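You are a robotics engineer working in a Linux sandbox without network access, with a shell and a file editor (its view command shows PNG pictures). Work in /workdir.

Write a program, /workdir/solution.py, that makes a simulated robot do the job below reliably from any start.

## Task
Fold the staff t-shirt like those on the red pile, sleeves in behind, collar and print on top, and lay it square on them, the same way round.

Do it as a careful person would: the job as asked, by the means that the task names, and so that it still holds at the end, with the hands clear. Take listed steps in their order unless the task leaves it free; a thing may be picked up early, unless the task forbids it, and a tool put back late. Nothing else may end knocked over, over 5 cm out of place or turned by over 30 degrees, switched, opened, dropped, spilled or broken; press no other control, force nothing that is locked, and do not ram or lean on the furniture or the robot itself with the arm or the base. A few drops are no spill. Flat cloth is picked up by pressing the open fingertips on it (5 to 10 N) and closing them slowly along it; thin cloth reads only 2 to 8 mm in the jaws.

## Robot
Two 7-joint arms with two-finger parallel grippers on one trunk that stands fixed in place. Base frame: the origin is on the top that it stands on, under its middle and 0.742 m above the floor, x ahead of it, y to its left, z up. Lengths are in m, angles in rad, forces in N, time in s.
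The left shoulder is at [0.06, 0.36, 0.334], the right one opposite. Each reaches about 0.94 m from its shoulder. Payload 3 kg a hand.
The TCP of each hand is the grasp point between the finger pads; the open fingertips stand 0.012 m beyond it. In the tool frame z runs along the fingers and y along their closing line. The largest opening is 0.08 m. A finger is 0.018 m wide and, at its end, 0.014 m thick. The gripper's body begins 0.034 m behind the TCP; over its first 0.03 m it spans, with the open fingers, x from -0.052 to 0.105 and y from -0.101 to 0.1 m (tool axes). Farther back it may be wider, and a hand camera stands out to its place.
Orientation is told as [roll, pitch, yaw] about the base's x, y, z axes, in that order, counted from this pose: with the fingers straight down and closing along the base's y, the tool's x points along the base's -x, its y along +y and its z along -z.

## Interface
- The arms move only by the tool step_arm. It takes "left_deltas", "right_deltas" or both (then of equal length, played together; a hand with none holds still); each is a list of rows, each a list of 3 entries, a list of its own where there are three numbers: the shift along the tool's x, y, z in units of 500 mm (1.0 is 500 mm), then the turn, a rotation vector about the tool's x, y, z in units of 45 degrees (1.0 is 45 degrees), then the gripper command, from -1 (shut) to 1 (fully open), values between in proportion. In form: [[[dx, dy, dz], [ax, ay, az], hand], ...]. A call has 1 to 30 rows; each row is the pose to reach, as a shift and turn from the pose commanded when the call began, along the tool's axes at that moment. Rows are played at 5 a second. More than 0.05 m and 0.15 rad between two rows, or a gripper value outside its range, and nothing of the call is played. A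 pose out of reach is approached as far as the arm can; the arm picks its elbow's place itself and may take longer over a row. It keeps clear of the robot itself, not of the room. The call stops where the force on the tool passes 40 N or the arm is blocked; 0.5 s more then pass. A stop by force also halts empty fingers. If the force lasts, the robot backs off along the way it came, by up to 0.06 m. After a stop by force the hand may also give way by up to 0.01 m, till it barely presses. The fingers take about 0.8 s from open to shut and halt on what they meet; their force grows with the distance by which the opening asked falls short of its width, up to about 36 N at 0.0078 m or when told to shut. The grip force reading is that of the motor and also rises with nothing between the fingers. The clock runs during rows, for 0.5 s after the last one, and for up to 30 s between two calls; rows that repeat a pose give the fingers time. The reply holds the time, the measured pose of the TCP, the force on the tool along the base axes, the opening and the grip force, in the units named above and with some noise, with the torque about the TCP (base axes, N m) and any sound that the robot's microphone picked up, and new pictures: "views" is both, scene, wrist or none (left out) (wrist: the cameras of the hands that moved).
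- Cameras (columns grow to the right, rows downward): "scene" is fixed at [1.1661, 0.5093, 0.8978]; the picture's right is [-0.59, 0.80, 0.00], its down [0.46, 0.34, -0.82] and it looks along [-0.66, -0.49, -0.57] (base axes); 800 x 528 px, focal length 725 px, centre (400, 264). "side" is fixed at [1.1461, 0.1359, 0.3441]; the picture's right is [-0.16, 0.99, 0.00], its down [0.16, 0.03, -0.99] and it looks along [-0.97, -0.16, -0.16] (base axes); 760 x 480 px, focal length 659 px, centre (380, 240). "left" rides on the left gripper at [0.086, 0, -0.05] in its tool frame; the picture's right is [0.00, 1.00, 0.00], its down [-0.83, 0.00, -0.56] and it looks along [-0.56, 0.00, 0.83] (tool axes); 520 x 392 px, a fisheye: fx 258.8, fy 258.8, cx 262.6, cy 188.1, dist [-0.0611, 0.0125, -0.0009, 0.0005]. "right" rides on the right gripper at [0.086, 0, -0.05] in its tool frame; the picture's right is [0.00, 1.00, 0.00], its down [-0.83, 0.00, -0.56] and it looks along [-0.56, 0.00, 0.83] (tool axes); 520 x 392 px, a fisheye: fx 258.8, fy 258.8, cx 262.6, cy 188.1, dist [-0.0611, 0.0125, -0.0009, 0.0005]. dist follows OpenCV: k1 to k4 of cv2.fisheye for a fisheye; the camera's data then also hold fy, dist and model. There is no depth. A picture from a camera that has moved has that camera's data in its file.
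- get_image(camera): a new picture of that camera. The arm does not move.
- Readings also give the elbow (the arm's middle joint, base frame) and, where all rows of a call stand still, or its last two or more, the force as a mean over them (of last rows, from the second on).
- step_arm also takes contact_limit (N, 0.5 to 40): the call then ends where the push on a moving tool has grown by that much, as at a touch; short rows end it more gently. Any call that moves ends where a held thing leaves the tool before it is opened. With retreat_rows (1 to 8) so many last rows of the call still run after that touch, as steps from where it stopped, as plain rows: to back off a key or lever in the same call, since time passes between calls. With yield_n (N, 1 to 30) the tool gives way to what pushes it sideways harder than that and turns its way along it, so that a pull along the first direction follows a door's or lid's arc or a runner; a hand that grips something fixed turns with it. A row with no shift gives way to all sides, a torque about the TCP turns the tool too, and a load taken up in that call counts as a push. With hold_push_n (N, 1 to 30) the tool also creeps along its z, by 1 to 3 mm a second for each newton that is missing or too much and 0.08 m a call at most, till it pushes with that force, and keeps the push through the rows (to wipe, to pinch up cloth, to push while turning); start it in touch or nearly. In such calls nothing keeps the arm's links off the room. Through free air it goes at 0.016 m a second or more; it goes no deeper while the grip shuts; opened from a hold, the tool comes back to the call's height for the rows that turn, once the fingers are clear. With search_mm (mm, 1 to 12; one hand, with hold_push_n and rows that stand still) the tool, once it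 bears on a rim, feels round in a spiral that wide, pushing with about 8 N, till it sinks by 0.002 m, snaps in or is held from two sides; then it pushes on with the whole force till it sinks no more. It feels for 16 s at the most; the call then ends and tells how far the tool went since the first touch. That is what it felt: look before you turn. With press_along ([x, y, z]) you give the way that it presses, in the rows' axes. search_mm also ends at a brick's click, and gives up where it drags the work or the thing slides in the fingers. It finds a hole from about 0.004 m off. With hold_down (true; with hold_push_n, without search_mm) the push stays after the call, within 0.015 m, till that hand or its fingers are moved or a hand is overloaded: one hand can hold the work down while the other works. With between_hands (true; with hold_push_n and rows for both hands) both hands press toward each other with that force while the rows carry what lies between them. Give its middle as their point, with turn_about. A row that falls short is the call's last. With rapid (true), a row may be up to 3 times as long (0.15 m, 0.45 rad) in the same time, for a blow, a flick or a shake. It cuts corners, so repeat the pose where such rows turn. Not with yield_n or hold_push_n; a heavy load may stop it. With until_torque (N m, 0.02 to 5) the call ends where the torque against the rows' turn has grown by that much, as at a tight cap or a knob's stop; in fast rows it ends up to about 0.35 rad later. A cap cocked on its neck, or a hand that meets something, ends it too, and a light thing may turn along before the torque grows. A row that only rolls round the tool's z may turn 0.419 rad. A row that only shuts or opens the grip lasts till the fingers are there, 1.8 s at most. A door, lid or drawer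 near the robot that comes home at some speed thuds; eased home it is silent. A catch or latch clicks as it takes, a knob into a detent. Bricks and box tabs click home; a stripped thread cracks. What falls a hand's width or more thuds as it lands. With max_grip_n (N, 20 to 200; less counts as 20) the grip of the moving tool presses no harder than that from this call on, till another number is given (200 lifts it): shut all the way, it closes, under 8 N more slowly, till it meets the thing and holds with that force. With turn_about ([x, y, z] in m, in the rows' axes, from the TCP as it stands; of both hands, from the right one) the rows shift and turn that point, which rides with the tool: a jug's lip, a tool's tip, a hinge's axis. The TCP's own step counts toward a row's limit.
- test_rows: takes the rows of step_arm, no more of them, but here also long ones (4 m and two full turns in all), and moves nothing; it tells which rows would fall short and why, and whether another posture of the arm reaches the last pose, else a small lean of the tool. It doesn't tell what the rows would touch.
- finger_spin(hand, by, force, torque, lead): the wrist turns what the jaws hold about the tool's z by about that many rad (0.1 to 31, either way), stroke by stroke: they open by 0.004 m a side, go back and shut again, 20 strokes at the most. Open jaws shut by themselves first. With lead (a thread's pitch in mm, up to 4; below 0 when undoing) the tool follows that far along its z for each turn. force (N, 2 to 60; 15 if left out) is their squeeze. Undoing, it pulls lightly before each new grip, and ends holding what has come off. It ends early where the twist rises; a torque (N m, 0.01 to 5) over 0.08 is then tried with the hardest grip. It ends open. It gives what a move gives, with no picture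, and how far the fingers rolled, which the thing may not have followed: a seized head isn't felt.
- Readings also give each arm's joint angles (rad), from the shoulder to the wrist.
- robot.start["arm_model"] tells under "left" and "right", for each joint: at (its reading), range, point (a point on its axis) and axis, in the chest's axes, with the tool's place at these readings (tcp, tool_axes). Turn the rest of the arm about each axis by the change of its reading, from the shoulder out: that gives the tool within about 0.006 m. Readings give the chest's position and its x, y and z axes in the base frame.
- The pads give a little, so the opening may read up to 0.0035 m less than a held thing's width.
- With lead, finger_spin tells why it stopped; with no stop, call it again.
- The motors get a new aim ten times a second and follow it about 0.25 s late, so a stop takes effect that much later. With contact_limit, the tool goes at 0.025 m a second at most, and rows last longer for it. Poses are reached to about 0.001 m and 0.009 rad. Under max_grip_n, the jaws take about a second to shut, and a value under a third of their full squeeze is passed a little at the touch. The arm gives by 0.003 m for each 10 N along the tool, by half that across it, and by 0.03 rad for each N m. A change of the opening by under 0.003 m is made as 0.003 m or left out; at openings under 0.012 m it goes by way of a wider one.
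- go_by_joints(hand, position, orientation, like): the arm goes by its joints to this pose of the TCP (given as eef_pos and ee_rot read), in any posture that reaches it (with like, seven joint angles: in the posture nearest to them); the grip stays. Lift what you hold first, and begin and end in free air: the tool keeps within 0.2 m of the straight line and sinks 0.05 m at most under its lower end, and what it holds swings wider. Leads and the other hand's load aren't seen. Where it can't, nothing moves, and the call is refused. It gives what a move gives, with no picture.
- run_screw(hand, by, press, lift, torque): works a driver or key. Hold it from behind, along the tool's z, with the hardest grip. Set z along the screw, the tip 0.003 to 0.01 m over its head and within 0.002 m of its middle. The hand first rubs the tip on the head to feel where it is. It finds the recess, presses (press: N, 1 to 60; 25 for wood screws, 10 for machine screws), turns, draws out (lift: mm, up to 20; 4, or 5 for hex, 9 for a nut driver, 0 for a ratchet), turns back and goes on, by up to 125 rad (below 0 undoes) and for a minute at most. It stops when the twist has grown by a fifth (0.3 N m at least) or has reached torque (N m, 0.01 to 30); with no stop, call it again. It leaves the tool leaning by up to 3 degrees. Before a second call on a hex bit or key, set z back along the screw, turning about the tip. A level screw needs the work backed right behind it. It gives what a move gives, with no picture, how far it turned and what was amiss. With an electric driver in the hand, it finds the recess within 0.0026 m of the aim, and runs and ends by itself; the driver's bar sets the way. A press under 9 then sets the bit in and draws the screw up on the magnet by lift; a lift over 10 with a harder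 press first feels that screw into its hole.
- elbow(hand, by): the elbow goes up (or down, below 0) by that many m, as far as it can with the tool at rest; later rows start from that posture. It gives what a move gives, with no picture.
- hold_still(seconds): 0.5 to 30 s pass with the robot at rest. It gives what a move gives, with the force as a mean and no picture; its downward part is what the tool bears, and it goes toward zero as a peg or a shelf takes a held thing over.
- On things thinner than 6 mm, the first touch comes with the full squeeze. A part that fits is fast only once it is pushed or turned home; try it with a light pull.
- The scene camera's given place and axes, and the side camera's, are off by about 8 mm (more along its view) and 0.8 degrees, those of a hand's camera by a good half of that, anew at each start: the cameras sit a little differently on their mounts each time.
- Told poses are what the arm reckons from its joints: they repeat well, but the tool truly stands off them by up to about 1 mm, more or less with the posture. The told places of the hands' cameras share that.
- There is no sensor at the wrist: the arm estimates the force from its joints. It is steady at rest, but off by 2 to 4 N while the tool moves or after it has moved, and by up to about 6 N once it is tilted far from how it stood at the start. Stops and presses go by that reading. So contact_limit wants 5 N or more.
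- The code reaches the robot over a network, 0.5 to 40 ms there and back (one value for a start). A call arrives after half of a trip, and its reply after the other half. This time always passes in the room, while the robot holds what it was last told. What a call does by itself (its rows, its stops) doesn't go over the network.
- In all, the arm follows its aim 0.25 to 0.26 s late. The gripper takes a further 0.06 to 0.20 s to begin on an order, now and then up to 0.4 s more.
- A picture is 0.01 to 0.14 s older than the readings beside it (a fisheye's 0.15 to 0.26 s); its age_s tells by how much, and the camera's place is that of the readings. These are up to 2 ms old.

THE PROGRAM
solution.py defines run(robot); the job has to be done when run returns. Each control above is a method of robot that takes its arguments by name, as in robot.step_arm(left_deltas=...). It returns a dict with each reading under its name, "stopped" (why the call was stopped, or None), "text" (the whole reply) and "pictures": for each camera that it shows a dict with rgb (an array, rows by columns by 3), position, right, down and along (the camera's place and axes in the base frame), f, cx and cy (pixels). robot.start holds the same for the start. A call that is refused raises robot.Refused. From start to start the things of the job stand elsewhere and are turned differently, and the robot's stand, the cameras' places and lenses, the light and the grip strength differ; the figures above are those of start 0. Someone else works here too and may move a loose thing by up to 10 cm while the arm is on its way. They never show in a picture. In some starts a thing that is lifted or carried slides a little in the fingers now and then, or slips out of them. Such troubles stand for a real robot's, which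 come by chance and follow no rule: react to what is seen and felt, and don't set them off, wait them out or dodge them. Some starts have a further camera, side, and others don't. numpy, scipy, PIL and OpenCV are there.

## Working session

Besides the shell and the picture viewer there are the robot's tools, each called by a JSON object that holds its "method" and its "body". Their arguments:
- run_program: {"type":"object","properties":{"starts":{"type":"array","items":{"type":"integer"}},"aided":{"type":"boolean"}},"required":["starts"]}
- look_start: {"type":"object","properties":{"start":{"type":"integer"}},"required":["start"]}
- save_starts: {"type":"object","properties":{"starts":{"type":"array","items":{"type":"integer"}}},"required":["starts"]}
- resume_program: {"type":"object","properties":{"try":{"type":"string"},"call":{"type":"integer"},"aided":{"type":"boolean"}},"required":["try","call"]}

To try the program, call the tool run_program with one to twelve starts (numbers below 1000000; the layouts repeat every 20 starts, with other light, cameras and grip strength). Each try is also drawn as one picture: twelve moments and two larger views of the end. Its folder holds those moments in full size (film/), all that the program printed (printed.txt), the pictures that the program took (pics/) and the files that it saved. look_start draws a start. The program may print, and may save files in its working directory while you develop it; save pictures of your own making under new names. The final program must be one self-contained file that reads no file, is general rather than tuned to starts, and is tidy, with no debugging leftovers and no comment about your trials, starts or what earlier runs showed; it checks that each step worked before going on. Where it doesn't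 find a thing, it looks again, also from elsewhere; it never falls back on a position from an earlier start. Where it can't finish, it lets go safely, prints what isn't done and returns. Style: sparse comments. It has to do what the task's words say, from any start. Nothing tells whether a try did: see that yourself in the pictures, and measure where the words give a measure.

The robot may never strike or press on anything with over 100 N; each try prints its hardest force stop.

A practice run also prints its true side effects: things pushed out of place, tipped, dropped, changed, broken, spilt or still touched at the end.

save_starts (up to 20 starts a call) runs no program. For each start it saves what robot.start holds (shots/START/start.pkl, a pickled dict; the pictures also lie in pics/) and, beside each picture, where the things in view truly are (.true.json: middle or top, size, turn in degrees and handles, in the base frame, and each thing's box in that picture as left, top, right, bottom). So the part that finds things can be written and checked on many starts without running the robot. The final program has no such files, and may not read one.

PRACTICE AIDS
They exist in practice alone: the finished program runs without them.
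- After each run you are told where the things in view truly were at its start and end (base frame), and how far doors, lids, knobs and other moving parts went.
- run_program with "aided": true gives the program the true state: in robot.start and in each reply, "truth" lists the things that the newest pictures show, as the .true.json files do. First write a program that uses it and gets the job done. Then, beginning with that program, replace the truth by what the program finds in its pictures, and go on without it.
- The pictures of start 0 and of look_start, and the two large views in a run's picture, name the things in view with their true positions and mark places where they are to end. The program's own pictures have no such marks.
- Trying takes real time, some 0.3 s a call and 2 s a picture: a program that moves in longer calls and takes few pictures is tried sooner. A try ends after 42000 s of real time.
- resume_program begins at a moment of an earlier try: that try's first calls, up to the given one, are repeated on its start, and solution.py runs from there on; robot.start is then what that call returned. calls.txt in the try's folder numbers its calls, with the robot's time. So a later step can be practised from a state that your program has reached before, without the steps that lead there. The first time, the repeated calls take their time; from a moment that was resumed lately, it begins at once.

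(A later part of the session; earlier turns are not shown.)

View /workdir/v/a.jpg

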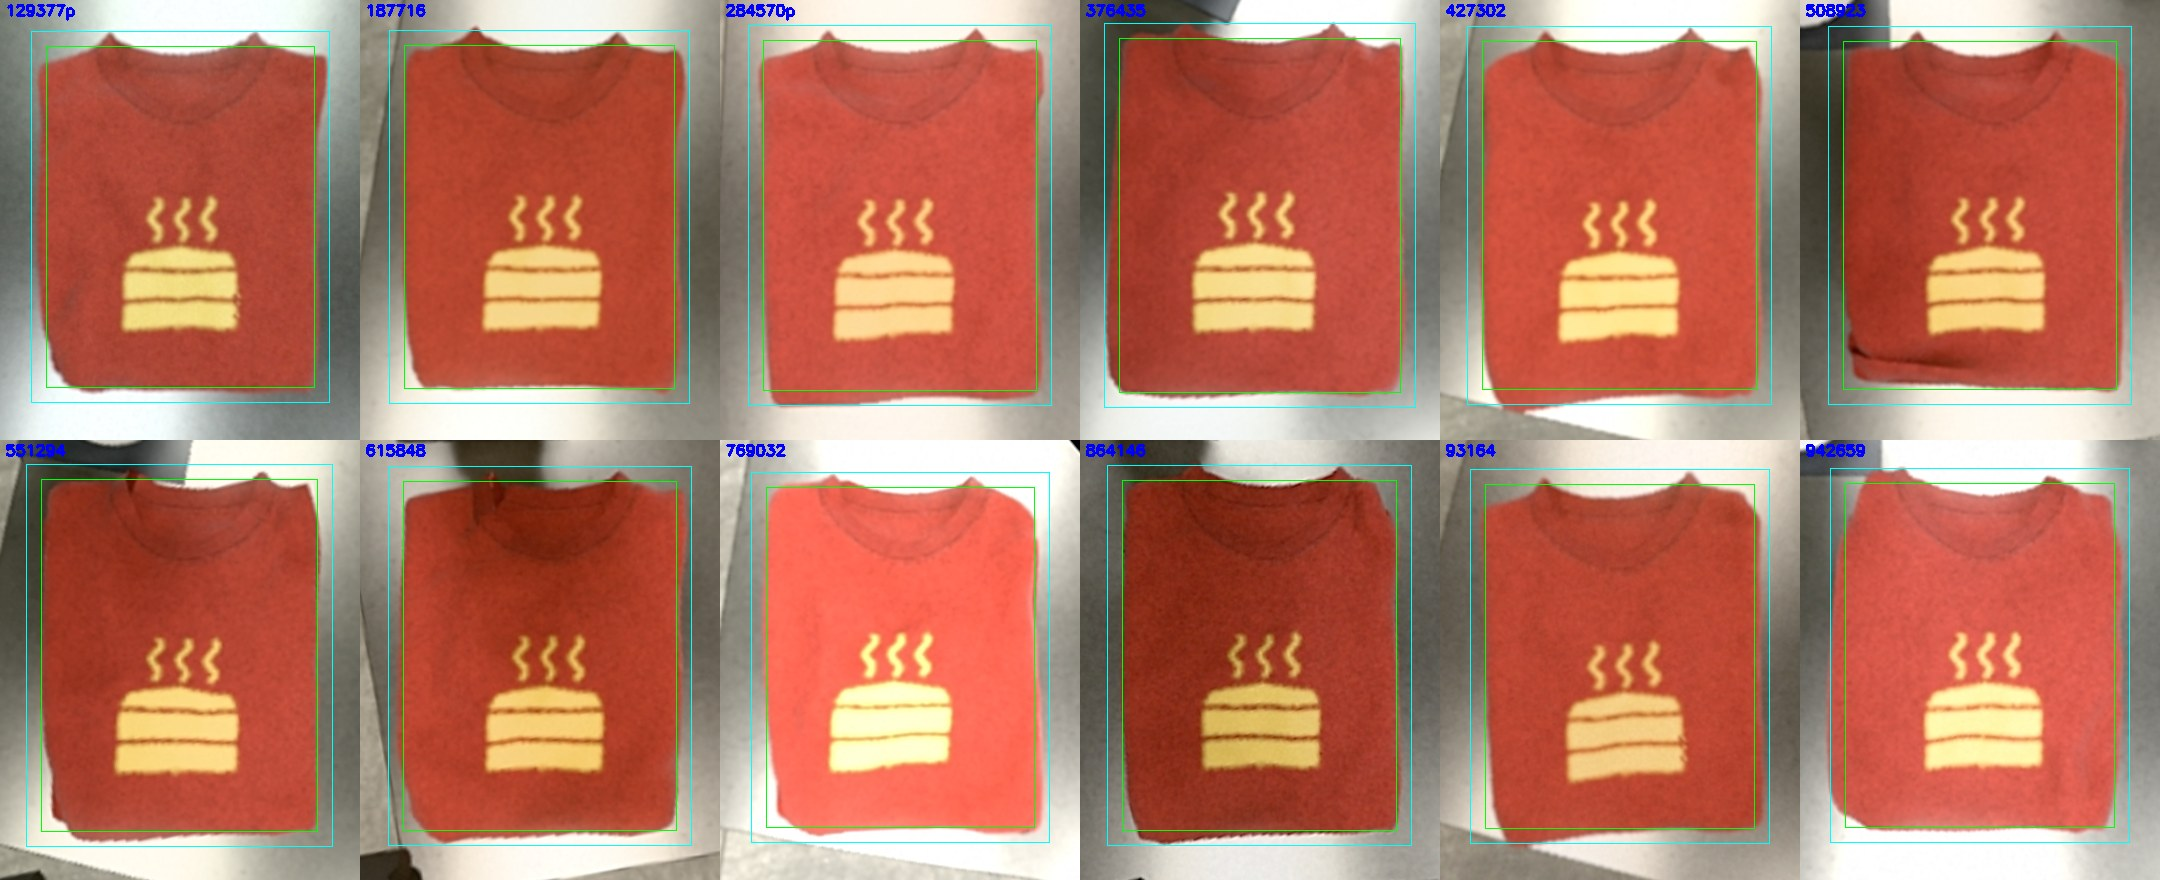

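View /workdir/v/b.jpg

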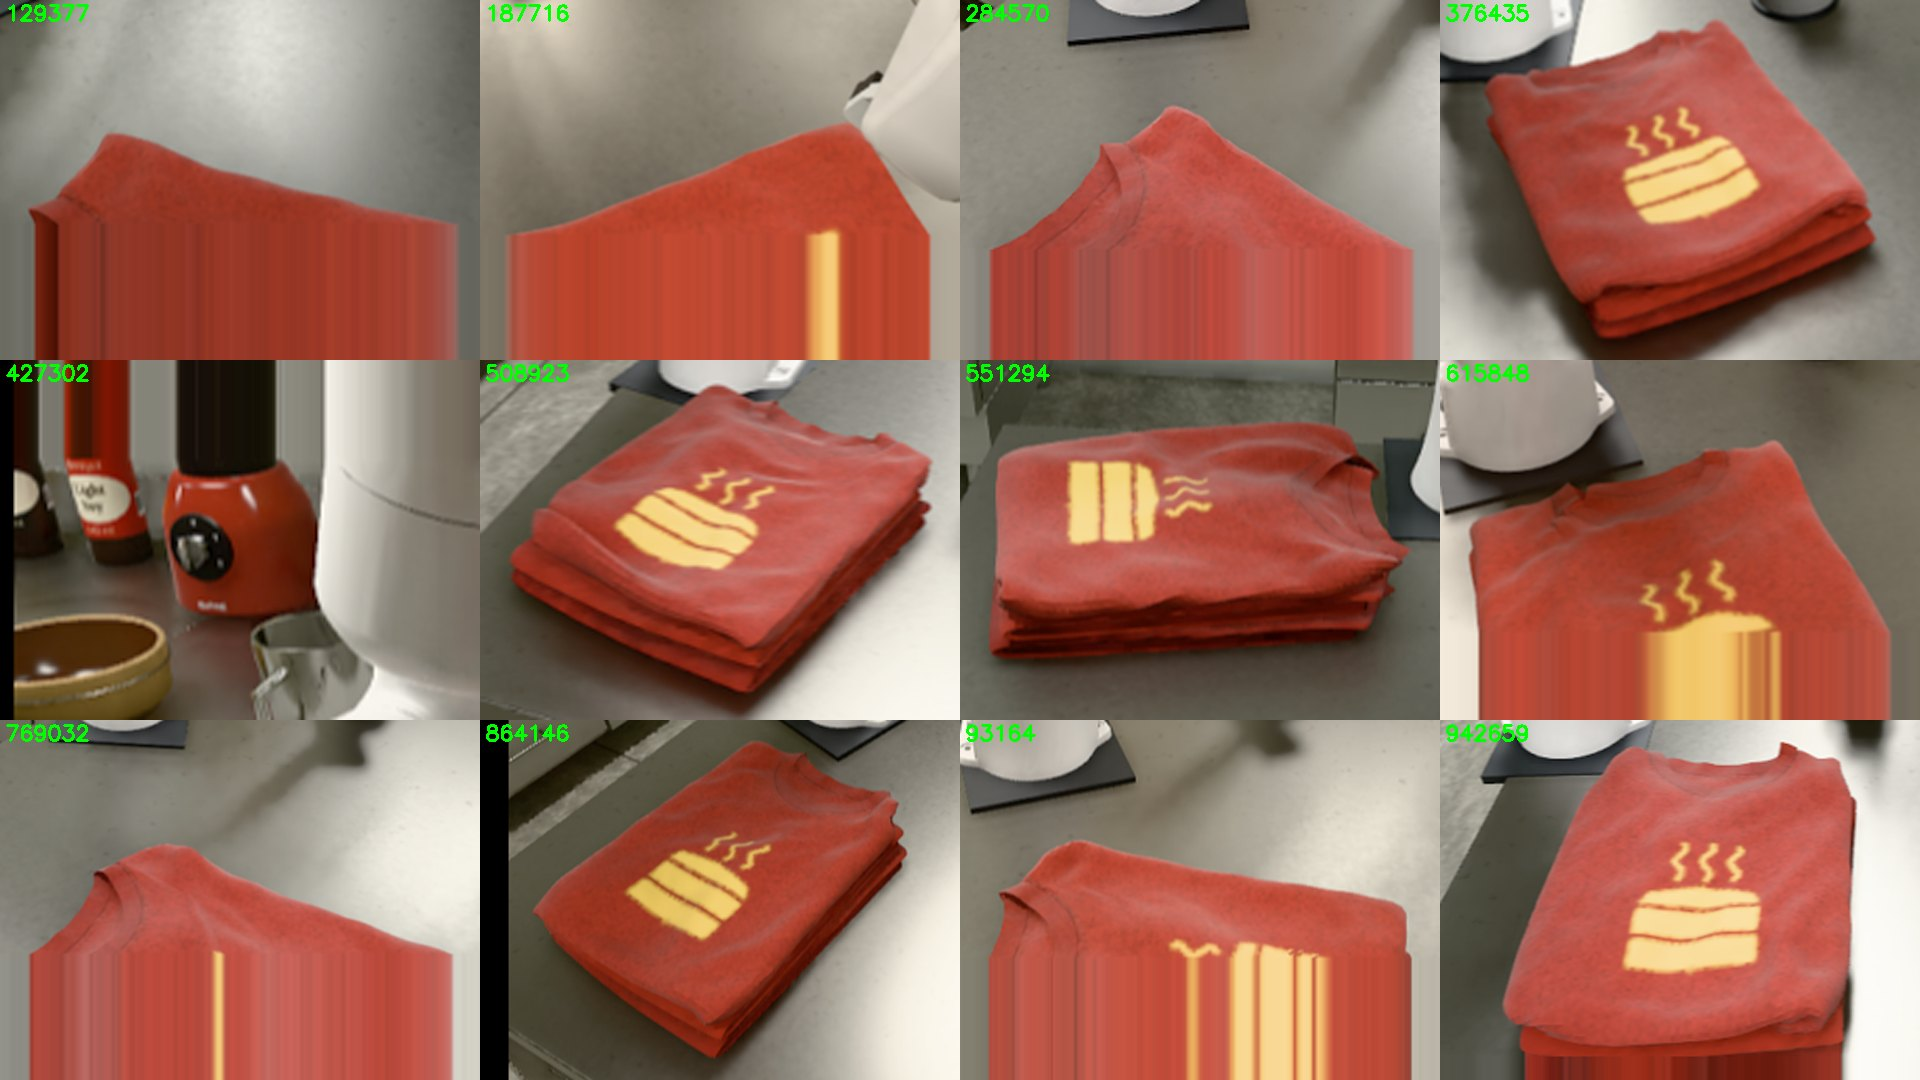

